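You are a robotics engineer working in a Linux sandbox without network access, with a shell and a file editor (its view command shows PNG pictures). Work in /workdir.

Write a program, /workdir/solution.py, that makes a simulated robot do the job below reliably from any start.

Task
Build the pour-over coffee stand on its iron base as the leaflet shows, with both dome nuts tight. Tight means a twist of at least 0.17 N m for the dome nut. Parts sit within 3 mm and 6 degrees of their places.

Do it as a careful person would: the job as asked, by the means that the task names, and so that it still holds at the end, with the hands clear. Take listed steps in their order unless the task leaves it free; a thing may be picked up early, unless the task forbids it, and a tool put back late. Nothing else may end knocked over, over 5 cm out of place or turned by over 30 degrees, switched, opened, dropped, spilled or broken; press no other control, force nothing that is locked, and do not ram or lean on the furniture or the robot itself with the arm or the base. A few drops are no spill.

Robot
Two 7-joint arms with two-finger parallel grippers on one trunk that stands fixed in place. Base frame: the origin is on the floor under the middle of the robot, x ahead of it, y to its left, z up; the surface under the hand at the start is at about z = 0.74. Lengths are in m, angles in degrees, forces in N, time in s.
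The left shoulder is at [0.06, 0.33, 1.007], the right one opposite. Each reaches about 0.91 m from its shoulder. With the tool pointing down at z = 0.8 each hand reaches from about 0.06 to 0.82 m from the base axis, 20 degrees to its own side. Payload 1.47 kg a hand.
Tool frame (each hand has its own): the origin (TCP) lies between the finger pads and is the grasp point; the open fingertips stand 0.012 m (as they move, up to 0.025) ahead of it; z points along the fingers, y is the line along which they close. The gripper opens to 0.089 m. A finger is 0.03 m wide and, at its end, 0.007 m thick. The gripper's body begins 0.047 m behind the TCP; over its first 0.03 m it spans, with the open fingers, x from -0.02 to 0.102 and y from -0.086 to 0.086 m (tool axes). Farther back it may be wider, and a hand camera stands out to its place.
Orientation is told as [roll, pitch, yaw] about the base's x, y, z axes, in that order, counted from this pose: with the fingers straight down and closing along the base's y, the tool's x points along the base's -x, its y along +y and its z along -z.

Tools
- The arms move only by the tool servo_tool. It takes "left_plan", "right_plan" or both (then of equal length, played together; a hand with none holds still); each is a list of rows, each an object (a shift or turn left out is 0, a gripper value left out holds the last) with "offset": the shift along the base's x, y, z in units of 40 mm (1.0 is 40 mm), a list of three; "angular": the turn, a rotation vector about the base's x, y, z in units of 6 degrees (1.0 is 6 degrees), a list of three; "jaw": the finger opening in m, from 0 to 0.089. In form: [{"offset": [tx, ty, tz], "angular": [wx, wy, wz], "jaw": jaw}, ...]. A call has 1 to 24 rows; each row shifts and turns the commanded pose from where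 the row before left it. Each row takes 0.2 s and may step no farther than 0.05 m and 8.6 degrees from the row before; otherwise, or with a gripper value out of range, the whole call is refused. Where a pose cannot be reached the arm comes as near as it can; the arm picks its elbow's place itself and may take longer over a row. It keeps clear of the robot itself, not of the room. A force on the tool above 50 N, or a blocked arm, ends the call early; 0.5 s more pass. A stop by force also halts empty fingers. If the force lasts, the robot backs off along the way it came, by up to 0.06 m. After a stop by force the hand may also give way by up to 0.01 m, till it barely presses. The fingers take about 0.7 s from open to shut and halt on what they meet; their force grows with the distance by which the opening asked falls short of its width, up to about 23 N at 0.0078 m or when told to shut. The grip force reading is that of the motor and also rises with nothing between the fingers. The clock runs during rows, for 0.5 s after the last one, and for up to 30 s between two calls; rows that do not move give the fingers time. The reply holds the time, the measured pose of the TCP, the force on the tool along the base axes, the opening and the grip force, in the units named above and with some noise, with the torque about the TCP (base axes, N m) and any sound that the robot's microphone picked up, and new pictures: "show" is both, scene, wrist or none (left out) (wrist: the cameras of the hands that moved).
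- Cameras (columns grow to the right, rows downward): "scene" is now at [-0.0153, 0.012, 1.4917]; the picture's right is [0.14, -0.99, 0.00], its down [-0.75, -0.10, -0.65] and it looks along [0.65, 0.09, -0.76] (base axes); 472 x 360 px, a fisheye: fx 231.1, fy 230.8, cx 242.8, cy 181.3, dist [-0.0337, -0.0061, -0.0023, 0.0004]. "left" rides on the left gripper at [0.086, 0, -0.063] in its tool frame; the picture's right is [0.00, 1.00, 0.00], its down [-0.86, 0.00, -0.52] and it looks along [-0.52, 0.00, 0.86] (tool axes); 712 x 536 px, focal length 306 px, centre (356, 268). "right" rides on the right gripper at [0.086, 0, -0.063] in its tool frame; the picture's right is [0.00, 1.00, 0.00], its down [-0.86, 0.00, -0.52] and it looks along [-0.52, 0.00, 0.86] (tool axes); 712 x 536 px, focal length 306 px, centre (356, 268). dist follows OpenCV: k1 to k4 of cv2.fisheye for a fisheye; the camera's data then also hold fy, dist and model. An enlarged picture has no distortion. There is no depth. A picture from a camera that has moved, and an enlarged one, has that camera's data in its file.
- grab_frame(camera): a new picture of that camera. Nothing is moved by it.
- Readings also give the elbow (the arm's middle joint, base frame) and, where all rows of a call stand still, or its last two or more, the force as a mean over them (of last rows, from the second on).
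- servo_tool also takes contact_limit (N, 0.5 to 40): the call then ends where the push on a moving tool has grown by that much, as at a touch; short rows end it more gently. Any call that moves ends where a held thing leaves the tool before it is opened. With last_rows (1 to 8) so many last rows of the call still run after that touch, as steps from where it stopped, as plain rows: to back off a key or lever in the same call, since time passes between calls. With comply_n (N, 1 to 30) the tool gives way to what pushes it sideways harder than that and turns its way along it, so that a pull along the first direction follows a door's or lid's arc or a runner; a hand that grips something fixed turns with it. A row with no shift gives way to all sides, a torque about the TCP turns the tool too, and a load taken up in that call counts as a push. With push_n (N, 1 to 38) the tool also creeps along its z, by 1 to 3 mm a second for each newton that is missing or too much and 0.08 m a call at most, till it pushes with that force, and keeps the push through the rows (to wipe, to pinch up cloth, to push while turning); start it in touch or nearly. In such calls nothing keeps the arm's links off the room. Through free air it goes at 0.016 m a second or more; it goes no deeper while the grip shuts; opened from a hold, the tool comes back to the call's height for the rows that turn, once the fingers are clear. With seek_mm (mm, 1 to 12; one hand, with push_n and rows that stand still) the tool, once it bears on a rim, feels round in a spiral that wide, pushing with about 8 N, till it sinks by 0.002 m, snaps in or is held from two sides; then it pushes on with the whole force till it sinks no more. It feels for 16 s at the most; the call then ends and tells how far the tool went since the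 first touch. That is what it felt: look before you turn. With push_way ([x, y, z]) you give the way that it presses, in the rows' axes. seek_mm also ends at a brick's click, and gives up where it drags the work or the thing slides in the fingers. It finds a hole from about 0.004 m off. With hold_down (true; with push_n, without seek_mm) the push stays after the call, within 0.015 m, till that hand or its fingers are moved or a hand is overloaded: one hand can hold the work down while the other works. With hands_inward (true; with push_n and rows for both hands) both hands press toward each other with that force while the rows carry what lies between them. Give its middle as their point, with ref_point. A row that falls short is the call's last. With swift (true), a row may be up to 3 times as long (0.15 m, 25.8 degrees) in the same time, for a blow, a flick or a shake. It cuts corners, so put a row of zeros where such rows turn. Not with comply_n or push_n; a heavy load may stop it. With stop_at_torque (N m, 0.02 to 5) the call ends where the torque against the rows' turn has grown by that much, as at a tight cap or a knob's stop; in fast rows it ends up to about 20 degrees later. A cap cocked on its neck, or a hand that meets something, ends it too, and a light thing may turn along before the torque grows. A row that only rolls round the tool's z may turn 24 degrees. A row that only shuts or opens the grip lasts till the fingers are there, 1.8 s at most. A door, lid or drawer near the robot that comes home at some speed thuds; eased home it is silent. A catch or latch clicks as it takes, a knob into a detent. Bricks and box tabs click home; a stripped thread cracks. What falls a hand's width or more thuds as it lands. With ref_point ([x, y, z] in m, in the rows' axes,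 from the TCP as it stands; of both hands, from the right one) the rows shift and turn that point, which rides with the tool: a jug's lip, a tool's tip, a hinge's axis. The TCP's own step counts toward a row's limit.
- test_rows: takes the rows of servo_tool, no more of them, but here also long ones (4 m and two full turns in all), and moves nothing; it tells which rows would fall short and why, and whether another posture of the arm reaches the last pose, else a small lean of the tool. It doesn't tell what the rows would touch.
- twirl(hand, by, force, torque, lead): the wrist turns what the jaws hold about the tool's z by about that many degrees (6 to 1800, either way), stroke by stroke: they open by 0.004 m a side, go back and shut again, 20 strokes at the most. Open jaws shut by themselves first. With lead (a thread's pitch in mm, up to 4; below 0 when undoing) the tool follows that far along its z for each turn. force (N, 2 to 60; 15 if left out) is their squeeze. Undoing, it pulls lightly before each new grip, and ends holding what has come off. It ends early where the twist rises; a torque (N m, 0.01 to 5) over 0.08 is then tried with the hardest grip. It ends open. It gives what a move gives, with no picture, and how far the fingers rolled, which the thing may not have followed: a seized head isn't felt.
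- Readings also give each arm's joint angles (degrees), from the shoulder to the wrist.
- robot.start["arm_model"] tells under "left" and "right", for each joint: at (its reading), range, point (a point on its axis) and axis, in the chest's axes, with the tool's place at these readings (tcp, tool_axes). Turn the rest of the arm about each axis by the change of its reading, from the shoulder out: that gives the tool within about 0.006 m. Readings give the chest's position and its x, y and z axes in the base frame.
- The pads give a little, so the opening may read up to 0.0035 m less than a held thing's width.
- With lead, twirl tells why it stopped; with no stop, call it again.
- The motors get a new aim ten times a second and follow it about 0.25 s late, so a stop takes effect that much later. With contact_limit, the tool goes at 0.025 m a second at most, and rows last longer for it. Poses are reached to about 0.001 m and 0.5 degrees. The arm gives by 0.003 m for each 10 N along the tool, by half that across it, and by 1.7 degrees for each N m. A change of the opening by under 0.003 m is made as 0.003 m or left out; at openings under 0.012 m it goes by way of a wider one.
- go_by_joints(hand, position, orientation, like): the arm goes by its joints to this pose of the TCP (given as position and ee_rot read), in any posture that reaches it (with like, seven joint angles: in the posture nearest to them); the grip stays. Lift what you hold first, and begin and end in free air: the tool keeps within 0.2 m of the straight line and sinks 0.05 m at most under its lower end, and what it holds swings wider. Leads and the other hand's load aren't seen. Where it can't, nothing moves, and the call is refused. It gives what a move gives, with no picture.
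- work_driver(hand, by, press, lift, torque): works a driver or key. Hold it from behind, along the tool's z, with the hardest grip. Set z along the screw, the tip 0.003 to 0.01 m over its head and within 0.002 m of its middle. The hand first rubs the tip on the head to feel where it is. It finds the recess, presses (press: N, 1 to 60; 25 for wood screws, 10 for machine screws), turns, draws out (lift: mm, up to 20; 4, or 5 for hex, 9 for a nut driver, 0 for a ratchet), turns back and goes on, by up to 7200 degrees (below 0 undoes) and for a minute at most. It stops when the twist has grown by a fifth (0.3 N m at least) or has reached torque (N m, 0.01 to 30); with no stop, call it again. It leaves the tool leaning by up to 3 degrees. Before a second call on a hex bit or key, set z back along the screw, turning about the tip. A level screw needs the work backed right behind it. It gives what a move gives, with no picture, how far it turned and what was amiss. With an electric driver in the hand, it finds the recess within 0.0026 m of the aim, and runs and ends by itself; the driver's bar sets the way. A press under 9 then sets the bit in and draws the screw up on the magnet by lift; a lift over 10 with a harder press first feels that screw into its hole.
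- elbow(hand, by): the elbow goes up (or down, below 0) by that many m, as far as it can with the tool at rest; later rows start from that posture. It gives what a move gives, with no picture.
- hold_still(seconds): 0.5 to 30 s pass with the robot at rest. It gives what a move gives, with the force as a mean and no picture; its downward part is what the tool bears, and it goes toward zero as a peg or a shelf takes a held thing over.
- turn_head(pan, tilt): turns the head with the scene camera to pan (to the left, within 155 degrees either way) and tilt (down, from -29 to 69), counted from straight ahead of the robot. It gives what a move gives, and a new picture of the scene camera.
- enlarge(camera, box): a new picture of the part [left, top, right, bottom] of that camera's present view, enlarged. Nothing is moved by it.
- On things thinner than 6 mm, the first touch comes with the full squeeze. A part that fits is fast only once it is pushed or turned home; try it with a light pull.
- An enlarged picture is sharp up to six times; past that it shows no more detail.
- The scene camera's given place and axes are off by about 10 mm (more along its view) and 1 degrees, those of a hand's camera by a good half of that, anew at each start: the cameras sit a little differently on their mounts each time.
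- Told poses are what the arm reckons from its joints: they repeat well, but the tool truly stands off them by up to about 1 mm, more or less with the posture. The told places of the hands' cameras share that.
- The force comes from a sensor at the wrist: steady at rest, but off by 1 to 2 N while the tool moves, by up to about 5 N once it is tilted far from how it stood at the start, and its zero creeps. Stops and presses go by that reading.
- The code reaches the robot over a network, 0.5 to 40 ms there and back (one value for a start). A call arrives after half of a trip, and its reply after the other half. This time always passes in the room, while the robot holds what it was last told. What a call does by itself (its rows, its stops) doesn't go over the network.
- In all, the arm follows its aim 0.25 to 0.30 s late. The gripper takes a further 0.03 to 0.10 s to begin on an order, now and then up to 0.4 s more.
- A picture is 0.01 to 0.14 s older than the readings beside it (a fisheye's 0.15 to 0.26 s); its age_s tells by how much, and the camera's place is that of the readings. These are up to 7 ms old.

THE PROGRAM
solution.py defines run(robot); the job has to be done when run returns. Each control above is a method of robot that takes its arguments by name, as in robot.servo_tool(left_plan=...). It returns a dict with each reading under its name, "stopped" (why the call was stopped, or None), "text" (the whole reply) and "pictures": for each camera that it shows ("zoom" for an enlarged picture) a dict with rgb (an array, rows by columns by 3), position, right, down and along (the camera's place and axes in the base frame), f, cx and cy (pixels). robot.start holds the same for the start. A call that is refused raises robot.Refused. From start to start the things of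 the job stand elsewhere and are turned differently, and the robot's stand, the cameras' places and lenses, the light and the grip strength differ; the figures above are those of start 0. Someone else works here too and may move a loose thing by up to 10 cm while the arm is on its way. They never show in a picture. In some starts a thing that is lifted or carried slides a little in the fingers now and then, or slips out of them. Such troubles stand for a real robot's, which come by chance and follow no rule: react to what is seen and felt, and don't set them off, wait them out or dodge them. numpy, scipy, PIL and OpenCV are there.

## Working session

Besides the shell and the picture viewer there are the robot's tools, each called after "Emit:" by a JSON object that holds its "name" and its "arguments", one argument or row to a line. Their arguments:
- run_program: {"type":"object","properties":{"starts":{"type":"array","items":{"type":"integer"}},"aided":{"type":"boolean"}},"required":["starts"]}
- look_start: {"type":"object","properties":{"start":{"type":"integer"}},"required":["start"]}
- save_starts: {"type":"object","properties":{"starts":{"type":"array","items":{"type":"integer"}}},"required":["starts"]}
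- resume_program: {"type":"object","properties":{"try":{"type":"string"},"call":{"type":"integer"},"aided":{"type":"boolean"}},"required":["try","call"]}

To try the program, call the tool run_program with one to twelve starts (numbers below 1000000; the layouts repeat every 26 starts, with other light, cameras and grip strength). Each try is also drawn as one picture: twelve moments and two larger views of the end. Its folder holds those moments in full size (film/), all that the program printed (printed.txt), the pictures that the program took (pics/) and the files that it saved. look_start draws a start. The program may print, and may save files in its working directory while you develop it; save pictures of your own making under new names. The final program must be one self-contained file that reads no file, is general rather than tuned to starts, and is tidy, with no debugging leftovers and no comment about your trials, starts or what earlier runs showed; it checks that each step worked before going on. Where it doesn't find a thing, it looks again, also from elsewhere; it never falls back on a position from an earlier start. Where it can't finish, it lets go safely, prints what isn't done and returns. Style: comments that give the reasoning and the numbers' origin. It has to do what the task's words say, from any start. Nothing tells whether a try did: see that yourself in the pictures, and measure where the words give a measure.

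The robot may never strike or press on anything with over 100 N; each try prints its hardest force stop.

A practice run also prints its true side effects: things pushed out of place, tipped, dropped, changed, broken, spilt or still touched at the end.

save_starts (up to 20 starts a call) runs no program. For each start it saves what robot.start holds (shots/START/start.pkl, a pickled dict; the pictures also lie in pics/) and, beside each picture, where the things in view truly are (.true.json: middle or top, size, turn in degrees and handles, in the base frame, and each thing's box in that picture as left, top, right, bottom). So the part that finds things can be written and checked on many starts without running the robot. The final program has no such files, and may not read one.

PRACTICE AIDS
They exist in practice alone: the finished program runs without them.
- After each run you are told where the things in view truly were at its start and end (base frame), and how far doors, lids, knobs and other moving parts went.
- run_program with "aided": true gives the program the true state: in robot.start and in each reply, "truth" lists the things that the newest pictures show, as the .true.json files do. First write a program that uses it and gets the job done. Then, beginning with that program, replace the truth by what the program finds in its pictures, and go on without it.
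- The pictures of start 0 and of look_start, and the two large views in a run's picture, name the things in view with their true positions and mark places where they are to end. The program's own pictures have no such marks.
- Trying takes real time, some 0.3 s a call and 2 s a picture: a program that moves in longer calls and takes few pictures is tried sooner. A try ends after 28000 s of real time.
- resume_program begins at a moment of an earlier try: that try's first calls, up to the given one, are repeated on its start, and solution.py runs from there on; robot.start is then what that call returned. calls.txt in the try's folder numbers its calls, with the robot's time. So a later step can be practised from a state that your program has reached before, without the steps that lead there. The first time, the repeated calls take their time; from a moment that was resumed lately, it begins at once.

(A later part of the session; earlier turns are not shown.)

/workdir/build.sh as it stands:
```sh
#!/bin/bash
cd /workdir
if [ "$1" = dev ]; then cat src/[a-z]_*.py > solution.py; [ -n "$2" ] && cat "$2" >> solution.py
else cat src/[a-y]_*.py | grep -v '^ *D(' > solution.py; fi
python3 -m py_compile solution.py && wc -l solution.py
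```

```bash
cd /workdir; cat src/a_head.py src/b_shapes.py src/c_vision.py
```

```text
"""Build the pour-over coffee stand: posts, beaker, bridge, dome nuts, dripper, filter.

The parts are found by fitting their outlines to the hand cameras' pictures. A held part is
measured again in the hand, by the camera that also sees its seat, so that the errors of camera
and arm cancel and a part that slid in the fingers is still set down right. Each step is checked
by feel and in a picture; after a mishap the parts are searched for anew and the step is redone.
Lengths are in m and angles in degrees. A pose is a 4 x 4 matrix in the base frame.
"""
import copy
import dataclasses
import functools
import itertools
import math
from collections import Counter, namedtuple

import cv2
import numpy as np
from scipy import ndimage
from scipy.optimize import least_squares
from scipy.spatial import ConvexHull
from scipy.spatial.transform import Rotation

MM = 0.001


class Trouble(Exception):
    """A step did not work out; the text says what was seen or felt."""


class Askew(Trouble):
    """A part is not as it should be, but it was seen clearly and need not be searched for."""


class Lost(Trouble):
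    """A part was not found from any side, so trying again is of no use."""


# ---------------------------------------------------------------- poses

def shift(x=0.0, y=0.0, z=0.0):
    pose = np.eye(4)
    pose[:3, 3] = x, y, z
    return pose


def spin(x=0.0, y=0.0, z=0.0):
    """The turn by a rotation vector in degrees."""
    pose = np.eye(4)
    pose[:3, :3] = Rotation.from_rotvec([x, y, z], degrees=True).as_matrix()
    return pose


def apply(pose, points):
    return np.asarray(points) @ pose[:3, :3].T + pose[:3, 3]


def inverse(pose):
    return np.linalg.inv(pose)


def turn_between(a, b):
    """The rotation vector (base axes, degrees) that takes pose a's axes to pose b's."""
    return Rotation.from_matrix(b[:3, :3] @ a[:3, :3].T).as_rotvec(degrees=True)


def heading(vector):
    return math.degrees(math.atan2(vector[1], vector[0]))


def lean(pose):
    """The angle between the pose's z and the vertical."""
    return math.degrees(math.acos(np.clip(pose[2, 2], -1, 1)))


def apart(a, b):
    """The distance between two poses, seen from above."""
    return float(np.linalg.norm(a[:2, 3] - b[:2, 3]))


def wrap(angle, period=360):
    return (angle + period / 2) % period - period / 2


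# ---------------------------------------------------------------- the parts' shapes
# Sizes are in mm, measured on the parts from several calibrated views. A shape is a list of
# convex pieces; its origin lies in the middle of its underside, with z up.
# A cue weighs the relative steps of red, green and blue from outside to inside of an outline;
# relative steps do not depend on the light's brightness or the camera's colour cast.
BRASS = (1.0, 0.0, -1.0)     # more saturated than the wooden table
GOLD = (1.2, 0.0, -0.4)      # a bright brass rim against dark iron or shadow
DARK = (-0.6, -0.3, 0.0)     # iron and black plastic
WALNUT = (0.0, -0.6, -0.3)   # short of green and blue beside wood, iron and brass alike
GREEN = (-1.5, 1.5, 0.0)     # glaze
GLASS = (-4.0, 3.0, 1.0)     # only a tint, hence the high gain
CORK = (1.0, -1.5, -0.5)     # the beaker's band: redder and darker than glass and table
GLARE = (0.0, 0.0, 0.5)      # flat brass that mirrors a lamp
LIGHT = (0.8, 0.0, 0.0)      # a pale floor or wall inside a dark rim
RED = (3.0, -3.8, 0.8)       # walnut alone, and not the tape or a shadow
GREY = (-1.5, 0.0, 1.5)      # steel mesh, less saturated than the table

# A solid piece hides the outlines of its fellows. A mark is a line drawn on the part; with a
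# window, it shows only where it is seen through that opening. Of two cues, either will do.
Piece = namedtuple('Piece', 'corners cues solid window')


def block(half_x, half_y, z0, z1, x=0.0, y=0.0):
    return MM * np.array(list(itertools.product(
        (x - half_x, x + half_x), (y - half_y, y + half_y), {z0, z1})))


def lathe(*profile):
    """The corners of a round body with these (radius, height) pairs."""
    a = np.linspace(0, 2 * np.pi, 48, endpoint=False)
    return MM * np.vstack([np.c_[r * np.cos(a), r * np.sin(a), np.full(len(a), z)]
                           for r, z in profile])


def rounded(corners, radius):
    """The body, grown all round by the radius."""
    ways = np.array([way for way in itertools.product((-1, 0, 1), repeat=3) if any(way)])
    grown = np.vstack(corners[:, None] + MM * radius * ways / np.linalg.norm(ways, axis=1, keepdims=True))
    return grown[ConvexHull(grown).vertices]


def solid(corners, *cues):
    return Piece(corners, np.resize(cues, (2, 3)) if cues else None, True, None)


def mark(corners, *cues, sign=1, window=None):
    return Piece(corners, sign * np.resize(cues, (2, 3)), False, window)


# The same measures, where the steps need them by name.
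SOCKET_X, SOCKET_TOP, PLATE_TOP = 76 * MM, 38 * MM, 14 * MM
POST_WOOD, POST_TOP = 112 * MM, 132 * MM
BEAKER_TOP, BRIDGE_THICK = 92 * MM, 8 * MM

SHAPES = {
    'base': [solid(np.vstack([block(98, 50, 2, 12), block(96.5, 48.5, 0, 14)]), DARK)]
    + [piece for x in (-76, 76) for piece in (
        solid(block(11.35, 11.35, 14, 38, x)),
        mark(block(11.35, 11.35, 38, 38, x), GOLD),
        mark(block(8.35, 8.35, 38, 38, x), GOLD, sign=-1))]
    + [solid(lathe((33.6, 14), (33.6, 20))), mark(lathe((33.6, 20)), GOLD), mark(lathe((31, 20)), GOLD, sign=-1)],
    'post': [solid(rounded(block(6.8, 6.8, 1.2, 110.8), 1.2), WALNUT, BRASS),
             solid(lathe((3, 112), (3, 129), (2, 132))),
             mark(lathe((3, 112), (3, 129), (2, 132)), BRASS)],
    'beaker': [solid(lathe((29, 0), (30, 2), (30, 92)), GLASS, LIGHT)]
    + [mark(lathe((30.1, z)), CORK, np.negative(CORK)) for z in (56, 78)],
    'bridge': [solid(block(87.9, 10.9, 0.1, 7.9), BRASS, GLARE),
               solid(lathe((34, 0), (35, 1), (35, 7), (34, 8)), BRASS, GLARE)],
    'nut': [solid(lathe((12.2, 0), (12.2, 12.5)), BRASS),
            solid(lathe((10.2, 12.5), (9.4, 15.4), (7.2, 18.4), (3.9, 20.3), (0, 21)), BRASS)],
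    # Both cones mirror the table, so their rims and floors are the lines to go by.
    'dripper': [solid(lathe((28.2, 16), (46, 65.4))), solid(lathe((33, 10.5), (33, 13.5))),
                solid(lathe((24.5, 0), (24.5, 10))),
                mark(lathe((45.8, 65.3)), GREEN), mark(lathe((42.5, 66.5)), LIGHT, sign=-1),
                mark(lathe((23.1, 16.2)), LIGHT, window=lathe((42, 66.5)))],
    'filter': [solid(lathe((21.5, 0), (45.8, 64.8))),
               mark(lathe((43, 58.3), (45.8, 64.8)), DARK, np.negative(GREEN)),
               mark(lathe((41, 58.6)), LIGHT, window=lathe((43, 64.8))),
               mark(lathe((20.5, 2.3)), LIGHT, window=lathe((42, 64.8)))],
    # These are only kept clear of. A neighbour's place and the leaflet begin at x = 0.
    'holder': [solid(block(57, 28, 0, 8)), solid(block(47, 17, 8, 32))],
    'rest': [solid(block(59, 6, 0, 5)), solid(block(6, 24, 0, 14, 59)), solid(block(6, 24, 0, 14, -59))],
    'neighbour': [solid(block(200, 600, 0, 60, 225)), solid(block(200, 600, 0, 160, 360))],
    'leaflet': [solid(np.vstack([block(90, 800, 0, 0, 90), block(1, 800, 280, 280, 90)]))],
}
# A part that has fallen over shows its side, and may lie against any background.
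TOPPLED = {
    'post': [solid(SHAPES['post'][0].corners, RED), *SHAPES['post'][1:]],
    'dripper': [solid(piece.corners, GREEN) for piece in SHAPES['dripper'] if piece.solid],
    'filter': [solid(SHAPES['filter'][0].corners, GREY, DARK), SHAPES['filter'][1]],
}
# The cones can also come to rest on their rims.
UPTURNED = {
    'dripper': TOPPLED['dripper'],
    'filter': [TOPPLED['filter'][0], mark(lathe((21.5, 0)), GREY)],
}


def shape_at(kind, pose):
    if kind in UPTURNED and lean(pose) > 135:
        return UPTURNED[kind]
    return TOPPLED[kind] if kind in TOPPLED and lean(pose) > 45 else SHAPES[kind]


OPEN = 0.089  # the gripper's full opening


def tip_ahead(opening):
    """How far the fingertips stand ahead of the TCP: on their 55 mm links, 12 mm open and 25 mm shut."""
    return math.sqrt(0.055 ** 2 - (opening / 2 - 0.009) ** 2) - 0.030


def finger_blocks(opening, sizes=((16, 7, 0, 16), (16, 13, 16, 42), (19, 24, 42, 55), (20, 41, 55, 85))):
    """Both fingers in the tool frame, from the tip to the knuckle.

    Each block has a half width, a thickness, and how far behind the tip it begins and ends.
    """
    half, tip = opening / 2 / MM, tip_ahead(opening) / MM
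    return [block(width, thick / 2, tip - back, tip - front, y=side * (half + thick / 2))
            for side in (-1, 1) for width, thick, front, back in sizes]


def filled(bodies):
    """Points at most 12 mm apart all through the boxes round these bodies."""
    return np.vstack([list(itertools.product(*(np.linspace(a, b, int((b - a) / 0.012) + 2)
                                                for a, b in zip(body.min(0), body.max(0)))))
                      for body in bodies])


@functools.lru_cache(None)
def hand_points(opening, width):
    """The hand in the tool frame, open and shut on this width, as measured with the other hand's camera."""
    tip = tip_ahead(opening) / MM
    body = filled(finger_blocks(opening) + finger_blocks(width)[::4] + [
        block(11, 55 + 0.37 * opening / MM, tip - 90, tip - 55),            # knuckles
        block(26, 54, -85, -47), block(39, 54, -160, -85),                  # body
        block(13, 18, -121, -77, x=-43),                                    # cable box
        block(25, 9, -125, -85, x=55), block(21, 17, -100, -55, x=91),      # bracket and camera
        block(50, 50, -260, -160)])                                         # wrist
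    # The last bend of the arm may stand out to any side.
    return np.vstack([body, lathe((85, -205), (115, -215), (120, -250), (110, -290))])


@functools.lru_cache(None)
def facets(kind):
    """For each solid piece of a shape: its box and the planes of its faces."""
    return [(piece.corners.min(0), piece.corners.max(0),
             np.unique(ConvexHull(piece.corners).equations.round(6), axis=0))
            for piece in SHAPES[kind] if piece.solid]


# ---------------------------------------------------------------- seeing

def told_camera(picture):
    pose = shift(*picture['position'])
    axes = np.column_stack([picture['right'], picture['down'], picture['along']])
    pose[:3, :3] = Rotation.from_matrix(axes).as_matrix()
    return pose


class View:
    """A picture with its camera; eye is the camera's pose in the tool frame."""

    def __init__(self, picture, tool, eye, opening):
        self.f, self.centre = picture['f'], np.array([picture['cx'], picture['cy']])
        self.rgb, self.tool, self.opening = picture['rgb'], tool, opening
        self.size = np.array(self.rgb.shape[1::-1])
        # The offset keeps the grain of near-black pixels from counting as large relative steps.
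        self.colour = cv2.GaussianBlur(self.rgb.astype(np.float32) + 12, (0, 0), 0.7)
        self.mount(eye)

    def mount(self, eye):
        """Place the camera, and mark as free the pixels that the hand itself does not fill."""
        self.pose = self.tool @ eye
        self.free = np.ones(self.rgb.shape[:2], np.uint8)
        self.free[max(0, int(self.centre[1] + 0.66 * self.f)):] = 0  # the camera's own housing
        self.free = self.hiding([apply(self.tool, b) for b in finger_blocks(self.opening)]).free

    def local(self, points):
        return (points - self.pose[:3, 3]) @ self.pose[:3, :3]

    def project(self, points):
        p = self.local(points)
        return self.centre + self.f * p[..., :2] / np.maximum(p[..., 2:], 0.005)

    def scale(self, points):
        """Pixels per metre at these points."""
        return self.f / np.maximum(self.local(points)[..., 2], 0.005)

    def hull(self, corners):
        """The corners on a convex piece's outline, in order, and their pixels."""
        uv = self.project(corners).astype(np.float32)
        order = cv2.convexHull(uv, returnPoints=False).ravel()
        return corners[order], uv[order]

    def hiding(self, bodies):
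        """This view with these convex bodies, and 2 pixels round them, no longer counted as free."""
        view, hidden = copy.copy(self), np.zeros_like(self.free)
        for corners in bodies:
            if self.local(corners)[:, 2].max() > 0.02:
                cv2.fillConvexPoly(hidden, np.int32(self.hull(corners)[1]), 1)
        view.free = self.free & (1 - cv2.dilate(hidden, np.ones((5, 5), np.uint8)))
        return view


def watching(views, points):
    """The five views that show most of these points, the nearest first."""
    shown = {view: is_free(view.free, view.project(points[None])).mean() for view in views}
    ranked = sorted(views, key=lambda view: np.linalg.norm(view.pose[:2, 3] - points.mean(0)[:2]) - 0.3 * shown[view])
    return [view for view in ranked if shown[view] > 0.3][:5]


def sample(image, uv, border=cv2.BORDER_REPLICATE):
    """The image at a 2-D grid of pixel positions; a pixel's middle lies at +0.5."""
    return cv2.remap(image, np.float32(uv - 0.5), None, cv2.INTER_LINEAR, borderMode=border)


def is_free(mask, uv):
    return sample(mask, uv, cv2.BORDER_CONSTANT) > 0


def outside(polygon, points):
    """How far 2-D points lie beyond the sides of a convex polygon; below 0 inside it."""
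    out = (np.roll(polygon, -1, 0) - polygon)[:, ::-1] * [1, -1]
    out = out / (np.linalg.norm(out, axis=1, keepdims=True) + 1e-9)
    return (points @ out.T - (polygon * out).sum(1)).max(1)


Outline = namedtuple('Outline', 'points normals cues')


def outline(shape, pose, view, mask, spacing):
    """Points on the shape's visible outlines, with outward normals in the picture and cues."""
    hulls = [view.hull(apply(pose, piece.corners)) for piece in shape]
    found = []
    for piece, (corners, uv) in zip(shape, hulls):
        if piece.cues is None or len(uv) < 3 or view.local(corners)[:, 2].min() < 0.02:
            continue
        sides, edges = np.roll(corners, -1, 0) - corners, np.roll(uv, -1, 0) - uv
        lengths = np.linalg.norm(edges, axis=1) + 1e-9
        ends = np.cumsum(lengths)
        at = np.arange(0.5, ends[-1] / spacing) * spacing
        k = np.searchsorted(ends, at)
        points = corners[k] + sides[k] * (1 - (ends[k] - at) / lengths[k])[:, None]
        normals = edges[k, ::-1] * [1, -1] / lengths[k, None]
        if not len(points):
            continue
        pixels = view.project(points)
        keep = is_free(mask, pixels[None])[0]
        for other, (_, rim) in zip(shape, hulls):
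            if piece.solid and other.solid and other is not piece:
                keep &= outside(rim, pixels) > 1
        if piece.window is not None:
            keep &= outside(view.hull(apply(pose, piece.window))[1], pixels) < 0
        found.append((points[keep], normals[keep], np.tile(piece.cues, (keep.sum(), 1, 1))))
    found = found or [(np.zeros((0, 3)), np.zeros((0, 2)), np.zeros((0, 2, 3)))]
    return Outline(*map(np.vstack, zip(*found)))


EDGE = 0.08  # the least cue step that counts as an edge: above the grain and the wood's pattern


def clearest(changes, cues):
    """For each point's row of colour changes: the step in the better of the point's two cues."""
    return np.maximum(*(changes @ np.float32(cues[:, k, :, None]) for k in (0, 1)))[..., 0]


def nearest_edges(view, line, span):
    """For each outline point: how many pixels out along its normal the best edge lies."""
    steps = np.arange(-14, 15) / 12
    uv = view.project(line.points)[:, None] + line.normals[:, None] * (span[:, None] * steps)[..., None]
    colour = sample(view.colour, uv)
    change = (colour[:, :-4] - colour[:, 4:]) / colour.mean(1, keepdims=True)
    strength = clearest(change, line.cues)
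    # The step is taken over a third of the span; a short span sees only part of a soft edge.
    strength *= np.maximum(1, 6 / span)[:, None]
    peak = np.zeros(strength.shape, bool)
    peak[:, 1:-1] = (strength[:, 1:-1] >= strength[:, :-2]) & (strength[:, 1:-1] > strength[:, 2:])
    merit = np.sqrt(np.maximum(strength, 0)) * peak * (1 - 0.5 * steps[2:-2] ** 2)
    k, n = np.clip(merit.argmax(1), 1, 23), np.arange(len(span))
    before, best, after = strength[n, k - 1], strength[n, k], strength[n, k + 1]
    fraction = 0.5 * (after - before) / np.maximum(2 * best - before - after, 1e-6)
    return (k - 12 + np.clip(fraction, -1, 1)) / 12 * span, peak[n, k] & (best > EDGE)


Fit = namedtuple('Fit', 'pose support count')

# How far (mm) along and by how much (degrees) about x, y and z a fit may leave its first guess.
ON_TABLE = (20, 20, 1, 0.01, 0.01, 10)
UPRIGHT = (20, 20, 20, 0.01, 0.01, 10)
LOOSE = (20, 20, 20, 15, 15, 15)
NEAR = (20, 20, 2, 0.01, 0.01, 10)     # a thing that was seen before, and rests as it did then
IN_HAND = (10, 0.7, 10, 0.4, 10, 0.4)  # between flat pads, it slides along the tool's x and z and turns about y
IN_SEAT = (1, 1, 10, 3, 3, 3)


def fit(shape, guess, views, freedom=ON_TABLE, spans=(3, 2, 1.2, 0.7, 0.5), frame=None):
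    """Move the shape till its outlines lie on the pictures' edges.

    Each round looks for edges within a span (mm) of the outlines and solves for the pose by
    reweighted least squares. The freedom counts in the frame, or else in the base's axes.
    support is the share of the visible points that end on an edge. Wood grain, shadows and
    neighbours lend a wrong pose about a third; a right one has a half at least, mostly over 0.7.
    """
    prior = np.diag(1 / (np.array(freedom) * np.repeat([MM, math.radians(1)], 3)) ** 2)
    frame = shift(*guess[:3, 3]) if frame is None else frame
    pose, riding, support, count = frame, inverse(frame) @ guess, 0.0, 0
    for span in spans:
        rows = []
        for view in views:
            spacing = np.clip(2 * MM * view.scale(guess[:3, 3]), 2.5, 6)
            line = outline(shape, pose @ riding, view, view.free, spacing)
            if not len(line.points):
                continue
            scale = view.scale(line.points)
            reach = np.maximum(span * MM * scale, 2.0)
            offset, seen = nearest_edges(view, line, reach)
            # The normal's direction in space: moving a point along it moves its pixel outward.
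            p = view.local(line.points)
            way = np.c_[line.normals, -(line.normals * p[:, :2]).sum(1) / p[:, 2]] * scale[:, None]
            way = way @ view.pose[:3, :3].T @ pose[:3, :3]
            lever = np.cross(apply(inverse(pose), line.points), way)
            # An edge is found to 0.7 pixels, and the shapes are true to 0.2 mm.
            rows.append((np.c_[way, lever], offset, seen, reach, np.hypot(0.7, 0.2 * MM * scale)))
        if not rows:
            return Fit(guess, 0.0, 0)
        slope, offset, seen, reach, noise = map(np.concatenate, zip(*rows))
        gone = inverse(frame) @ pose
        gone = np.r_[gone[:3, 3], Rotation.from_matrix(gone[:3, :3]).as_rotvec()]
        step = np.zeros(6)
        for width in (0.8, 0.5, 0.3, 0.2, 0.2):
            miss = (offset - slope @ step) / np.maximum(width * reach, noise)
            # Neighbouring points share their errors, so ten of them count as one.
            weight = seen / (1 + miss ** 2) ** 2 / noise ** 2 / 10
            step = np.linalg.solve(slope.T * weight @ slope + prior,
                                   slope.T * weight @ offset - prior @ gone)
        pose = pose @ shift(*step[:3]) @ spin(*np.degrees(step[3:]))
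        support, count = np.mean(seen & (abs(offset - slope @ step) < 1.5 * noise)), len(seen)
    return Fit(pose @ riding, float(support), count)


def scan(shape, guesses, views, radius, step, axes=np.eye(3)[:2]):
    """Slide each guess over a grid along two axes; give (score, pose), the best guess first."""
    line = np.arange(-radius, radius + step / 2, step)
    grid = np.array(list(itertools.product(line, line))) @ axes
    totals = np.zeros((len(guesses), 2, len(grid)))
    for view in views:
        gap = max(1.0, step * view.scale(guesses[0][:3, 3]))
        if gap > 40:  # the guess lies next to the lens or behind it
            continue
        image = np.log(cv2.GaussianBlur(view.colour, (0, 0), 0.4 * gap))
        everywhere = np.ones_like(view.free)
        for total, guess in zip(totals, guesses):
            points, normals, cues = outline(shape, guess, view, everywhere, 3 * gap)
            if len(points):
                uv = view.project(points[:, None] + grid)
                out = gap * normals[:, None]
                edge = clearest(sample(image, uv - out) - sample(image, uv + out), cues)
                free = is_free(view.free, uv)
                total += (np.clip(edge / (5 * EDGE), -1, 1) * free).sum(0), 0.8 * free.sum(0) + 0.2 * len(uv)
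    scores = totals[:, 0] / (totals[:, 1] + 12)  # a handful of points proves little
    best = [(s.max(), shift(*grid[s.argmax()]) @ guess) for s, guess in zip(scores, guesses)]
    return sorted(best, key=lambda pair: -pair[0])


CELL = 3 * MM  # about three pixels of a survey picture


def level_map(views, heights, area):
    """The area (x0, x1, y0, y1) from above: x, y and the log colour against the table's.

    The views are laid onto level planes at the given heights. They agree only about things that
    really are at those heights, so their median drops what merely lines up in one picture.
    """
    x, y = np.meshgrid(np.arange(area[0], area[1], CELL), np.arange(area[2], area[3], CELL), indexing='ij')
    layers = []
    for view, z in itertools.product(views, heights):
        uv = view.project(np.dstack([x, y, np.full(x.shape, z)]))
        layer, free = np.log(sample(view.colour, uv)), is_free(view.free, uv)
        if free.any():
            layers.append(np.ma.array(layer - np.median(layer[free], axis=0), mask=np.dstack([~free] * 3)))
    colour = np.ma.median(np.ma.stack(layers), axis=0).filled(0) if layers else np.zeros(x.shape + (3,))
    return x, y, colour


def blobs(views, cue, heights, size, area):
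    """Places in the area where a patch of this size stands out in the cue, the clearest first."""
    x, y, colour = level_map(views, heights, area)
    contrast = (ndimage.gaussian_filter(colour @ cue, 0.25 * size / CELL, mode='constant')
                - ndimage.gaussian_filter(colour @ cue, 0.8 * size / CELL, mode='constant'))
    peaks = np.flatnonzero(contrast == ndimage.maximum_filter(contrast, int(size / CELL) | 1))
    peaks = peaks[np.argsort(-contrast.flat[peaks])]
    return list(zip(x.flat[peaks], y.flat[peaks]))


def calibrate(views):
    """The camera's true place on its mount, from views of the same things from several sides.

    Two rays to one feature meet only if the mount is right. Returns the correction, or None if
    too few features agree.
    """
    sift, features = cv2.SIFT_create(2000, contrastThreshold=0.015), []
    for view in views:
        keys, words = sift.detectAndCompute(cv2.cvtColor(view.rgb, cv2.COLOR_RGB2GRAY), view.free)
        if len(keys) > 10:
            # OpenCV's SIFT reports positions a quarter pixel short of this picture convention.
            uv = (np.array([key.pt for key in keys]) + 0.25 - view.centre) / view.f
            rays = np.c_[uv, np.ones(len(uv))]
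            features.append((view.pose, rays / np.linalg.norm(rays, axis=1, keepdims=True),
                             np.sqrt(words / words.sum(1, keepdims=True))))
    pairs = [(told_a, rays_a[best.queryIdx], told_b, rays_b[best.trainIdx])
             for (told_a, rays_a, words_a), (told_b, rays_b, words_b) in itertools.combinations(features, 2)
             for best, second in cv2.BFMatcher().knnMatch(words_a, words_b, k=2)
             if best.distance < 0.75 * second.distance]
    if len(pairs) < 100:
        return None
    told_a, rays_a, told_b, rays_b = map(np.array, zip(*pairs))

    def mount(x):
        return shift(*x[:3] * MM) @ spin(*x[3:])

    def meet(x):
        """By how many pixels the rays of each pair miss, and how far away they pass."""
        a, b = told_a @ mount(x), told_b @ mount(x)
        u, v = np.einsum('nij,nj->ni', a[:, :3, :3], rays_a), np.einsum('nij,nj->ni', b[:, :3, :3], rays_b)
        base, across = b[:, :3, 3] - a[:, :3, 3], np.cross(u, v)
        sine = np.linalg.norm(across, axis=1) + 1e-9
        far = np.array([(np.cross(base, ray) * across).sum(1) / sine ** 2 for ray in (v, u)])
        return (base * across).sum(1) / sine / np.hypot(*far) * views[0].f, far

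    # A mount that is off by 10 mm and a degree lets rays miss by 15 pixels; then the gate narrows.
    x = np.zeros(6)
    for gate, soft in ((15, 3), (4, 0.5), (1.5, 0.3)):
        miss, far = meet(x)
        keep = (abs(miss) < gate) & (far.min(0) > 0.1) & (far.max(0) < 0.8)
        if keep.sum() < 80:
            return None
        x = least_squares(lambda x: meet(x)[0][keep], x, loss='cauchy', f_scale=soft).x
    return mount(x)
```

```bash
cd /workdir; cat src/d_arm.py src/e_find.py src/f_plan.py
```

```text
# ---------------------------------------------------------------- moving

FINGERS_DOWN = spin(x=180)  # with the camera on the far side, the wrist is mid-way in its range


def hand(x, y, z, yaw=0.0, tilt=0.0, roll=0.0):
    """A tool pose. The camera stands off toward yaw; tilt swings the fingers that way too."""
    return shift(x, y, z) @ spin(z=yaw) @ spin(y=-tilt) @ spin(x=roll) @ FINGERS_DOWN


class Arm:
    """One arm with its gripper and camera."""

    def __init__(self, robot, side):
        self.robot, self.side = robot, side
        self.sign = 1 if side == 'left' else -1
        self.shoulder = np.array([0.06, 0.33 * self.sign, 1.007])
        self.table = 0.74  # the table's height as this arm reckons it; refined in the survey
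        self.read(robot.start)
        # Rows count from the last commanded pose, which the arm misses by up to 0.7 mm.
        self.aim = self.pose
        self.eye = self.told_eye = inverse(self.pose) @ told_camera(robot.start['pictures'][side])
        self.last = None

    def read(self, reply):
        self.reply = reply
        self.pose = shift(*reply[f'{self.side}_position'])
        turn = Rotation.from_euler('xyz', reply[f'{self.side}_ee_rot'], degrees=True)
        self.pose[:3, :3] = turn.as_matrix() @ np.diag([-1, 1, -1])
        self.opening = reply[f'{self.side}_grip_width']

    def spare_reach(self, pose):
        """The wrist's margin to a stretched arm, a folded one, and the other arm's shoulder.

        From the arm model: the links span 0.649 m at most, and the wrist's middle lies 0.247 m
        behind the TCP and 0.076 m off the tool's axis, on the side toward the shoulder. The robot
        keeps it about 0.3 m from the other shoulder.
        """
        way, other = apply(inverse(pose), [self.shoulder, self.shoulder * [1, -1, 1]]) + [0, 0, 0.247]
        span = math.hypot(math.hypot(way[0], way[1]) - 0.076, way[2])
        return min(0.649 - span, span - 0.17, np.linalg.norm(other) - 0.32)

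    def leaned(self, pose, spare=4 * MM):
        """The pose, leaned outward just as far as a stretched arm calls for."""
        outward = spin(z=self.bearing(pose))[:3, 1]
        for angle in np.arange(0, 30, 0.5):
            leaning = spin(*-angle * outward) @ pose
            leaning[:3, 3] = pose[:3, 3]
            if self.spare_reach(leaning) >= spare:
                return leaning
        return pose

    def bearing(self, pose):
        return heading(pose[:3, 3] - self.shoulder)

    def line(self, goal, count, start=None):
        """Poses from start to goal, turning the way round that spares the wrist's range."""
        start = self.aim if start is None else start
        yaw = wrap(heading(goal[:3, 0]) - heading(start[:3, 0]))
        if abs(yaw) > 45:
            now = self.sign * self.reply[f'{self.side}_joint angles'][6]
            then = now + yaw - self.bearing(goal) + self.bearing(start)
            yaw += wrap(then) - then
        rest, poses = turn_between(start, spin(z=-yaw) @ goal), []
        for t in np.arange(1, count + 1) / count:
            pose = spin(z=yaw * t) @ spin(*rest * t) @ start
            pose[:3, 3] = (1 - t) * start[:3, 3] + t * goal[:3, 3]
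            poses.append(pose)
        return poses

    def swing(self, pose):
        """Go by the joints, high above the table, to the posture with the elbow on top.

        Left to itself the elbow wanders from move to move, till a joint is at its end.
        """
        bearing = self.bearing(pose)
        # Shoulder, elbow and wrist lie in one upright plane, with the bends half way in their ranges.
        like = [-self.sign * bearing, 20, 0, 90, 0, 60, self.sign * wrap(heading(pose[:3, 0]) - bearing)]
        turn = Rotation.from_matrix(pose[:3, :3] @ np.diag([-1, 1, -1])).as_euler('xyz', degrees=True)
        try:
            self.read(self.robot.go_by_joints(hand=self.side, position=pose[:3, 3].tolist(),
                                              orientation=turn.tolist(), like=like))
            self.aim = pose if np.linalg.norm((pose - self.pose)[:3, 3]) < 2 * MM else self.pose
        except self.robot.Refused:
            self.go(*map(self.leaned, self.line(pose, 12)))

    def servo(self, rows, **options):
        """Play rows, 24 to a call. Returns why a call was stopped, or None."""
        for first in range(0, len(rows), 24):
            self.read(self.robot.servo_tool(**{f'{self.side}_plan': rows[first:first + 24]}, **options))
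            stopped = self.reply['stopped']
            if stopped or 'out of reach' in self.reply['text']:
                self.aim = self.pose  # the robot now counts from where the tool got
            if stopped and 'left the tool' in stopped:
                raise Trouble(f'a part slipped out of the {self.side} hand')
            if stopped:
                return stopped
        return None

    def follow(self, poses, step=0.03, rest=2, jaw=None, **options):
        """Go through the poses in rows of at most step (m) and 8 degrees, then let the arm settle.

        A row is told in units of 40 mm and 6 degrees.
        """
        rows = []
        for pose in poses:
            way, turn = pose[:3, 3] - self.aim[:3, 3], turn_between(self.aim, pose)
            count = max(1, math.ceil(np.linalg.norm(way) / step - 1e-6), math.ceil(np.linalg.norm(turn) / 8))
            rows += [{'offset': (way / count / 0.04).tolist(), 'angular': (turn / count / 6).tolist()}] * count
            self.aim = pose
        rows += [{'offset': [0, 0, 0]}] * rest
        if jaw is not None:
            rows[0] = {**rows[0], 'jaw': jaw}
        return self.servo(rows, **options)

    def go(self, *poses, rest=2, **options):
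        """A move through free air, which has to arrive."""
        for _ in range(2):
            stopped = self.follow(poses, rest=rest, **options)
            short = np.linalg.norm(self.pose[:3, 3] - poses[-1][:3, 3])
            if stopped:
                raise Trouble(f'the {self.side} arm was {stopped}')
            # The arm sags by up to 2.5 mm, and without rows of rest it is still on its way.
            if short < (3 if rest else 6) * MM and apart(self.aim, poses[-1]) < MM:
                return
            self.aim, poses = self.pose, poses[-1:]
        if short > 3 * MM:
            raise Trouble(f'the {self.side} arm ended {short / MM:.0f} mm from its aim')

    def rise(self, height, **options):
        self.go(shift(z=height) @ self.aim, **options)

    def feel(self, goal, step, limit=5):
        """Go to the goal, but stop at a touch. Returns whether there was one.

        The motors follow 0.25 s late, so the hand runs on for about one step after a touch.
        """
        start = self.aim
        stopped = self.follow([goal], step, rest=1, contact_limit=limit)
        if stopped and "row's line" in stopped:
            # The rows now count from the point on their line that the tool got to.
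            way = (goal - start)[:3, 3]
            share = (self.pose - start)[:3, 3] @ way / (way @ way)
            self.aim = spin(*share * turn_between(start, goal)) @ start
            self.aim[:3, 3] = start[:3, 3] + share * way
        return bool(stopped)

    def twirl(self, **options):
        """Turn the held nut. Returns why that ended, or None."""
        self.read(self.robot.twirl(hand=self.side, **options))
        self.aim = self.pose
        return self.reply['stopped']

    def settle(self):
        self.servo([{'offset': [0, 0, 0]}])

    def set_jaw(self, opening):
        self.servo([{'jaw': float(opening)}, {'offset': [0, 0, 0]}])

    def look(self, at=None):
        """A picture of the hand's camera; given points, an enlargement of them in the last one."""
        if at is None:
            picture = self.robot.grab_frame(camera=self.side)['pictures'][self.side]
        else:
            uv, size = self.last.project(at), self.last.size
            low, high = uv.min(0) - 8, uv.max(0) + 8
            # Past six times, an enlargement shows no more detail.
            half = size / 2 * np.clip(((high - low) / size).max(), 1 / 6, 1)
            middle = np.clip((low + high) / 2, half, size - half)
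            box = np.r_[middle - half, middle + half].round().astype(int).tolist()
            picture = self.robot.enlarge(camera=self.side, box=box)['pictures']['zoom']
        # The picture's data tell the tool's turn more finely than a reply does. The position stays
        # the reply's: the two differ by up to 1 mm, and it is the reply's that the rows go by.
        tool = told_camera(picture) @ inverse(self.told_eye)
        tool[:3, 3] = self.pose[:3, 3]
        self.pose = tool
        view = View(picture, tool, self.eye, self.opening)
        self.last = view if at is None else self.last
        return view


# ---------------------------------------------------------------- finding the parts

class Thing:
    """A part and where it was last seen."""

    def __init__(self, kind, pose):
        self.kind, self.pose = kind, pose

    @property
    def shape(self):
        return shape_at(self.kind, self.pose)

    def bodies(self, pose=None):
        pose = self.pose if pose is None else pose
        return [apply(pose, piece.corners) for piece in self.shape if piece.solid]

    def corners(self, pose=None):
        return np.vstack(self.bodies(pose))

    def gap(self, points, least=20 * MM):
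        """The distance from the points to the part, if under least; below 0 inside it."""
        points = apply(inverse(self.pose), points)
        for low, high, planes in facets(self.kind):
            near = points[((points > low - least) & (points < high + least)).all(1)]
            least = (near @ planes[:, :3].T + planes[:, 3]).max(1).min(initial=least)
        return least

    def covers(self, place):
        """Whether the place (x, y) lies within the part's outline, seen from above."""
        return any(outside(cv2.convexHull(np.float32(body[:, :2]))[:, 0], np.array([place]))[0] < 5 * MM
                   for body in self.bodies())


# For each kind, in the order of the search: how many there are, the foot's height over the table
# where it is laid out, the cue, heights (mm) and size of the patch that gives it away, how far
# that patch may lie from its middle, the turn after which it looks the same, the least support
# that a true sighting has, and its lean when it lies on its side (the flat ones don't).
Kind = namedtuple('Kind', 'count foot cue heights size slack period support lying')
KINDS = {
    'base': Kind(1, 0, DARK, (14,), 170 * MM, 60 * MM, 180, 0.55, None),
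    'dripper': Kind(1, 0, GREEN, (62,), 80 * MM, 24 * MM, 0, 0.5, 76),
    'filter': Kind(1, 0, DARK, (60,), 80 * MM, 24 * MM, 0, 0.45, 69.5),
    'bridge': Kind(1, 14 * MM, BRASS, (20,), 70 * MM, 50 * MM, 180, 0.5, None),
    'post': Kind(2, 8 * MM, WALNUT, (60, 85, 110), 22 * MM, 6 * MM, 90, 0.45, 90),
    'beaker': Kind(1, 0, GLASS, (5, 30), 55 * MM, 36 * MM, 0, 0.45, 90),
    'nut': Kind(2, 0, BRASS, (12,), 24 * MM, 10 * MM, 0, 0.6, 90),
}
TABLE_AREA = (0.26, 0.88, -0.42, 0.48)  # as far as the hands reach
TABLE_FRONT = 0.33  # a little inside the table's front edge


def sightings(kind, views, table, area, others):
    """Fits of upright things of this kind in the area, apart from the others; the surest first."""
    facts, shape, found = KINDS[kind], SHAPES[kind], []
    yaws = np.arange(0, facts.period, 15 if kind == 'post' else 6) if facts.period else [0]
    seeds = blobs(views, facts.cue, table + MM * np.array(facts.heights), facts.size, area)
    seeds = [seed for seed in seeds if not any(other.covers(seed) for other in others)]
    for x, y in seeds[:4 if facts.period == 180 else 8]:
        guesses = [shift(x, y, table + facts.foot) @ spin(z=yaw) for yaw in yaws]
        near = watching(views, guesses[0][None, :3, 3])
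        if near:
            _, pose = scan(shape, guesses, near, facts.slack, max(2 * MM, facts.slack / 14))[0]
            found.append(fit(shape, pose, near, spans=(4, 3, 2, 1.2, 0.7, 0.5)))
    distinct, taken = [], list(others)
    for seen in sorted(found, key=lambda seen: -seen.support):
        if seen.count > 25 and not any(other.covers(seen.pose[:2, 3]) for other in taken):
            distinct.append(seen)
            taken.append(Thing(kind, seen.pose))
    return distinct


def own_area(views, table, base):
    """This job's part of the table: from the base out to the tape, the table's edge and the leaflet.

    Parts of other jobs lie beyond them, and one of these looks just like a dome nut.
    """
    x, y, colour = level_map(views, [table], TABLE_AREA)
    # Yellow tape and grey paper differ from the wood in saturation, each all along a line.
    foreign, (base_x, base_y) = abs(colour @ BRASS) > 0.15, base.pose[:2, 3]
    sides = y[0, foreign.mean(0) > 0.75]
    backs = x[foreign[:, abs(y[0] - base_y) < 0.1].mean(1) > 0.6, 0]
    return (TABLE_AREA[0], min(backs[backs > base_x + 0.1], default=TABLE_AREA[1]),
            max(sides[sides < base_y - 0.1], default=TABLE_AREA[2]),
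            min(sides[sides > base_y + 0.1], default=TABLE_AREA[3]))


def middle(kind):
    """From a part's origin to half way up its axis."""
    return shift(z=Thing(kind, shift()).corners()[:, 2].max() / 2)


def lying(kind, step, propped=0):
    """The part's poses on its side, with its middle over the origin, for headings this far apart."""
    if KINDS[kind].lying is None:
        return []
    pose = spin(y=KINDS[kind].lying - propped) @ inverse(middle(kind))
    return [shift(z=-Thing(kind, pose).corners()[:, 2].min()) @ spin(z=yaw) @ pose for yaw in range(0, 360, step)]


def likely_poses(part, views, table, area):
    """Slide the part over the area tile by tile, in each way that it can rest.

    It may be on the table or on the base's plate and ring (20 mm), or propped from one to the other.
    """
    period, tile, found = KINDS[part.kind].period, 0.12, []
    standing = [spin(z=heading(part.pose[:3, 0]) + yaw) for yaw in np.arange(-period / 2, period / 2 + 1, 15)]
    upturned = [middle(part.kind) @ spin(x=180) @ inverse(middle(part.kind))] * (part.kind in UPTURNED)
    ways = [standing] if part.kind == 'nut' else [standing, lying(part.kind, 10), lying(part.kind, 10, 22), upturned]
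    for x, y in itertools.product(*(np.arange(low, high, tile) + tile / 2 for low, high in (area[:2], area[2:]))):
        near = watching(views, filled([block(45, 45, 0, 0)]) + [x, y, table])
        for poses in filter(None, ways):
            guesses = [shift(x, y, table + z) @ pose for z in (2 * MM, 20 * MM) for pose in poses]
            step = (3 if part.kind == 'nut' else 5) * MM
            found += scan(shape_at(part.kind, poses[0]), guesses, near, tile / 2, step)[:2]
    return [pose for _, pose in sorted(found, key=lambda pair: -pair[0])[:40]]


def try_pose(kind, guess, views, first_views):
    """(merit, pose) for a part that rests about like the guess, perhaps aslant on something.

    What the first survey shows at that pose too is not the part, but a look-alike.
    """
    shape, half, corners = shape_at(kind, guess), middle(kind), Thing(kind, guess).corners()
    near = watching(views, corners)
    guesses = [shift(z=z * MM) @ guess @ half @ spin(x, y) @ inverse(half)
               for x, y, z in itertools.product((-7, 0, 7), (-12, 0, 12), (-10, 0, 10))]
    _, pose = scan(shape, guesses, near, 12 * MM, 3 * MM)[0]
    seen = fit(shape, pose, near, LOOSE, (5, 4, 3, 2, 1.2, 0.7, 0.5), shift(*(pose @ half)[:3, 3]))
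    # From afar, a nut is too small and round to show a lean; it counts as upright till seen closely.
    if lean(seen.pose) < 25 or kind == 'nut':
        level = shift(*(seen.pose @ half)[:3, 3]) @ spin(z=heading(seen.pose[:3, 0])) @ inverse(half)
        level = fit(shape, level, near, UPRIGHT)
        seen = level if kind == 'nut' or level.support > seen.support - 0.08 else seen
    before = fit(shape, seen.pose, watching(first_views, corners), (1,) * 6, (1.2, 0.7, 0.5))
    # One full view gives about a point for each millimetre of the part's length.
    few = 0.6 * np.ptp(corners, axis=0).max() / MM
    now, then = (found.support * found.count / (found.count + few) for found in (seen, before))
    return now - then / 2, seen.pose


def search(part, hints, views, first_views, table, area):
    """(merit, pose) for a part that was moved or has fallen: near one of the hints, or anywhere."""
    def best(guesses):
        return max((try_pose(part.kind, guess, views, first_views) for guess in guesses), key=lambda pair: pair[0])

    _, pose = best(hints + likely_poses(part, views, table, area))
    # On their sides, the post's wood and the beaker's glass look the same end for end.
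    length = {'post': POST_WOOD, 'beaker': BEAKER_TOP}.get(part.kind)
    merit, pose = best([pose] + ([pose @ shift(z=length) @ spin(y=180)] if length and lean(pose) > 45 else []))
    return merit, shift(z=max(0, table - part.corners(pose)[:, 2].min())) @ pose


def tumbled(nut, views):
    """The best fit near a nut's last place: on its foot, on its side, or tipped onto its dome."""
    half, fits = middle('nut'), []
    for angle in (0, 90, 110, 130, 150):
        guesses = [shift(*(nut.pose @ half)[:3, 3]) @ spin(z=yaw) @ spin(y=angle) @ inverse(half)
                   for yaw in range(0, 360 if angle else 1, 15)]
        fits += [fit(nut.shape, guess, views, NEAR, frame=shift(*(guess @ half)[:3, 3]))
                 for _, guess in scan(nut.shape, guesses, views, 8 * MM, MM)[:4]]
    return max(fits, key=lambda seen: seen.support)


# Where the left hand looks from (x, y, z, yaw, tilt); the right one mirrors it. The turns about
# two axes make the camera's place on the hand measurable, and together the views cover the table.
SURVEY = ((0.52, 0.08, 1.00, -180, 0), (0.62, 0.22, 0.98, -165, 0), (0.62, 0.06, 0.98, -90, 0),
          (0.62, 0.16, 0.98, 0, 0), (0.73, 0.02, 0.98, 0, 35), (0.72, 0.22, 0.98, 0, 35),
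          (0.52, 0.14, 1.02, 0, 25))
PARK = (0.32, 0.62, 1.05, 45, 0)  # beyond the other hand's reach
# If something is not found, the hands look again from places that are shifted by this much.
NUDGES = ((0, 0, 0), (-0.07, 0.06, 0.04), (-0.12, -0.04, 0.02))


def station(arm, place, nudge=NUDGES[0]):
    x, y, z = np.add(place[:3], nudge)
    return hand(x, arm.sign * y, z, arm.sign * place[3], place[4])


def refine_mount(arm, views):
    """Shift the camera's place so that the finger pads appear where they are."""
    shape = [solid(corners, DARK) for corners in finger_blocks(arm.opening, ((14.3, 1.5, 1.2, 38),))]
    shape += [solid(corners) for corners in finger_blocks(arm.opening + 3 * MM, ((18, 30, -1, 90),))]
    offsets = []
    for view in views:
        bare = copy.copy(view)
        bare.free = np.ones_like(view.free)
        seen = fit(shape, view.tool, [bare], (2, 2, 2, 0.01, 0.01, 0.01), spans=(2, 1.2, 0.8))
        if seen.support > 0.5:
            offsets.append(view.pose[:3, :3].T @ (view.tool - seen.pose)[:3, 3])
    if len(offsets) >= 3:
        arm.eye = arm.eye @ shift(*np.median(offsets, axis=0))


def survey(arm, nudge):
    """Look the table over, and calibrate the hand's camera from the pictures."""
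    views = []
    for place in SURVEY:
        arm.swing(station(arm, place, nudge))
        arm.settle()
        views.append(arm.look())
    arm.swing(station(arm, PARK))
    correction = calibrate(views)
    if correction is None:
        raise Trouble(f'the {arm.side} camera shows too little to be calibrated')
    arm.eye = arm.eye @ correction
    for view in views:
        view.mount(arm.eye)
    refine_mount(arm, views)
    for view in views:
        view.mount(arm.eye)
    return views


# ---------------------------------------------------------------- choosing grips and ways

def tips_at(height, width, yaw=0, tilt=0):
    """The tool pose that has the fingertips at this height (mm) when they shut on this width."""
    return hand(0, 0, height * MM, yaw, tilt) @ shift(z=-tip_ahead(width * MM))


def sidelong(height, width, tilt, past):
    """A tool pose for a lying part, whose pads get only so far (mm) past its axis, short of the table."""
    corner = 16 * abs(math.cos(math.radians(tilt)))  # a finger's half width
    return shift(np.sign(tilt) * (past - corner) * MM) @ tips_at(height, width, tilt=tilt)


def tiptoe(height, width, yaw, tilt, past=9):
    """A tilted tool pose that has the pads' lower corners at this height, and the tips so far past the middle (mm)."""
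    corner = 16 * abs(math.sin(math.radians(tilt)))
    return spin(z=yaw) @ shift(np.sign(tilt) * past * MM) @ tips_at(height + corner, width, tilt=tilt)


@dataclasses.dataclass(eq=False)
class Grip:
    tool: np.ndarray  # the tool's pose in the part's frame
    opening: float    # to come with
    width: float      # that is held
    flaw: float       # how much room it is worth to avoid this grip
    makeshift: bool   # serves only to move the part to a free spot


def grips(tools, opening, width, flaw=0):
    """Grips that can seat a part, the preferred one first; sizes in mm."""
    return [Grip(tool, opening * MM, width * MM, (flaw + rank / 2) * MM, False) for rank, tool in enumerate(tools)]


def makeshifts(tools, opening, width, flaw=1):
    return [Grip(tool, opening * MM, width * MM, flaw * MM, True) for tool in tools]


# Frames on the cones' rims, with z up along the wall and y out through it.
DRIPPER_RIM = shift(0, 43 * MM, 66 * MM) @ spin(x=-20)
FILTER_RIM = shift(0, 44.5 * MM, 64.8 * MM) @ spin(x=-21)
# A part that lies is stood up by a grip at about 45 degrees to its axis, so that the hand is never
# level. Where that cannot be reached, a grip square to its axis lays it down elsewhere first.
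GRIPS = {
    # Tilted by 35 degrees, the camera looks straight down past the post into the socket.
    'post': grips([hand(0, 0, 100 * MM, tilt=35)], 40, 16)
    + makeshifts([sidelong(height, 16, tilt, 5) for height in (35, 60, 85)
                  for tilt in (-45, -60, 65, 90, -90, 115, -115)], 30, 16)
    # Beside its faces, the pads roll a lying post into line as they shut.
    + makeshifts([spin(z=roll) @ sidelong(height, 16, tilt, 2) for height in (35, 60, 85)
                  for tilt in (90, -90) for roll in (18, -18)], 30, 16, flaw=3),
    # The tilt keeps the knuckles clear of the posts, between which the beaker goes.
    'beaker': grips([hand(0, 0, 75 * MM, tilt=tilt) for tilt in (15, 35, 45)], 82, 60)
    + makeshifts([hand(0, 0, 75 * MM, tilt=tilt) for tilt in (-45, -55, 60)]
                 + [sidelong(46, 60, tilt, 18) for tilt in (90, -90)], 82, 60),
    # Across the ring, with the tips 4 mm under it. Off its rest, they stay 3 mm over the underside,
    # and close to the stand there is only room to pinch the ring's wall or, less firmly, its edge.
    'bridge': grips([tips_at(-4, 70, yaw, tilt) for yaw in (0, 20, -20) for tilt in (0, 12)], 84, 70)
    + grips([tips_at(3, 70, yaw) for yaw in (0, 20, -20, 42, -42)], 84, 70, flaw=5)
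    + makeshifts([tiptoe(1.5, 70, yaw, tilt) for yaw in (25, -25, 50, -50) for tilt in (25, -25)], 80, 70, flaw=7)
    + makeshifts([spin(z=turn) @ shift(y=28 * MM) @ tips_at(3, 14, yaw)
                  for turn in (0, 30, -30) for yaw in (0, 180)], 26, 14, flaw=3),
    # In line with the tool, to be twirled; the tips stay 2.5 mm over the table and the bridge.
    'nut': grips([tips_at(2.5, 24)], 40, 24)
    + makeshifts([tips_at(6, 24, tilt=tilt) for tilt in (-15, 15)]
                 + [sidelong(6, 24, tilt, 10.5) for tilt in (55, 90, -90, 125)], 40, 24),
    # Both cones are wider than the jaws, so their walls are pinched. At 132 degrees, a dripper that
    # stands on its rim can be laid on its side with the camera clear of the table.
    'dripper': grips([DRIPPER_RIM @ tips_at(-22, 0, yaw) for yaw in (0, 180)], 28, 4)
    + makeshifts([sidelong(21, 70, tilt, 14) for tilt in (90, -90, 115, -115, 132)], 89, 69),
    # The pinch is as deep as keeps the outer finger 2 mm off the dripper's rim. The mesh is too
    # slippery for a grip across the cone, so a filter that lies with its mouth away from the robot
    # is pinched aslant, from above.
    'filter': grips([FILTER_RIM @ tips_at(-12, 0, yaw) for yaw in (0, 180)], 24, 4)
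    + makeshifts([FILTER_RIM @ tiptoe(-11, 0, yaw, tilt, 17) for yaw in (0, 180) for tilt in (62, -62)], 20, 4),
}
AMPLE = 10 * MM  # more room or reach than this makes a grip no better
BACK = shift(z=-25 * MM)  # the fingers come and go along their own line for this far
LIFT = shift(z=32 * MM)  # takes a post out of its 24 mm deep holder


def clearance(poses, points, things):
    """How near points that ride with the tool come to the things, over these tool poses."""
    return min(thing.gap(apply(pose, points)) for pose in poses for thing in things)


def best_turn(arm, kind, grip, pose, things):
    """(merit, turn about the part's axis) for the best way to use a grip on a part at the pose.

    The merit is the tightest of the margins: to other things, of the reach, of the wrist's range,
    and to a hand so level that the arm comes near the table.
    """
    points, options = hand_points(grip.opening, grip.width), [(-1.0, 0)]
    for yaw in np.arange(0, 360, KINDS[kind].period or 15):
        tool = pose @ spin(z=yaw) @ grip.tool
        wrist = abs(wrap(heading(tool[:3, 0]) - arm.bearing(tool)))
        reach = min(arm.spare_reach(tool), arm.spare_reach(LIFT @ tool))
        # The wrist's range ends 180 degrees from the arm's bearing; past a lean of 70 the forearm is low.
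        merit = min(reach / 2, np.interp(wrist, (100, 135, 165, 180), (10, 0, -2, -20)) * MM,
                    (70 - lean(tool @ FINGERS_DOWN)) * 0.5 * MM, AMPLE)
        if merit > -AMPLE and apply(tool, points)[:, 2].min() > arm.table - MM:
            merit = min(merit, clearance([tool, tool @ BACK, LIFT @ tool], points, things) - 2 * MM)
            options.append((merit - wrist * 0.01 * MM + min(reach, 0.1) / 100, yaw))
    return max(options)


Plan = namedtuple('Plan', 'merit arm grip pick_turn put_turn')


def holds(arms, kind, pose, things, seat=False):
    """For each arm and grip: the grip, with its merit and best turn at this pose."""
    return {(arm, rank): (grip, *best_turn(arm, kind, grip, pose, things))
            for arm in arms for rank, grip in enumerate(GRIPS[kind]) if not (seat and grip.makeshift)}


def best_plan(at_start, at_end, failed):
    """The arm and grip that do best both where a part is and where it is to go.

    Each time that one of them has failed makes it count for less, so that others get their turn.
    """
    plans = []
    for (arm, rank), (grip, second, put_turn) in at_end.items():
        _, first, pick_turn = at_start[arm, rank]
        plans.append(Plan(min(first, second) + (first + second) / 10 - grip.flaw, arm, grip, pick_turn, put_turn))
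    return max(plans, key=lambda plan: plan.merit - 2 * MM * failed[plan.arm, plan.grip])


def free_spots(arms, near, area, table, things):
    """A few poses on the bare table within reach of these arms, the roomiest and nearest first."""
    rated, spots = [], []
    for x, y in itertools.product(np.arange(TABLE_FRONT + 0.06, area[1], 0.02), np.arange(area[2], area[3], 0.02)):
        spot = shift(x, y, table)
        room = min(thing.gap(np.array([[x, y, table + 5 * MM], [x, y, table + 60 * MM]]), 0.09) for thing in things)
        reach = min(arm.spare_reach(spot @ hand(0, 0, 0.06)) for arm in arms)
        rated.append((min(room, reach + 0.06, x - TABLE_FRONT) - 0.05 * apart(spot, near), spot))
    rated.sort(key=lambda pair: -pair[0])
    for merit, spot in rated:
        if not spots or (merit > 0.7 * rated[0][0] and all(apart(spot, other) > 0.05 for other in spots)):
            spots.append(spot)
    return spots[:5]


def way_across(arm, goal, points, things):
    """The level part of the way to the goal: as low as leaves 12 mm to everything in between."""
    for height in np.arange(max(arm.aim[2, 3], goal[2, 3]), 1.2, 0.01):
        start, end = (shift(z=height - pose[2, 3]) @ pose for pose in (arm.aim, goal))
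        count = 2 + int(apart(start, end) / 0.02 + np.linalg.norm(turn_between(start, end)) / 15)
        poses = [arm.leaned(pose) for pose in [start] + arm.line(end, count, start)]
        lowest = min(apply(pose, points)[:, 2].min() for pose in poses)
        if min(lowest - arm.table, clearance(poses, points, things)) > 12 * MM:
            return poses
    raise Trouble('there is no free way')
```

```bash
cd /workdir; ./build.sh; grep -n -E '\bD\(|_fmt|truth' solution.py; awk 'length>120' solution.py; python3 -m pyflakes solution.py 2>&1 | head; cp solution.py final_v2.py; df -h /workdir | tail -1
```

```text
1603 solution.py
python3.13: No module named pyflakes
/dev/vda        252G  4.8G   77G   6% /
```

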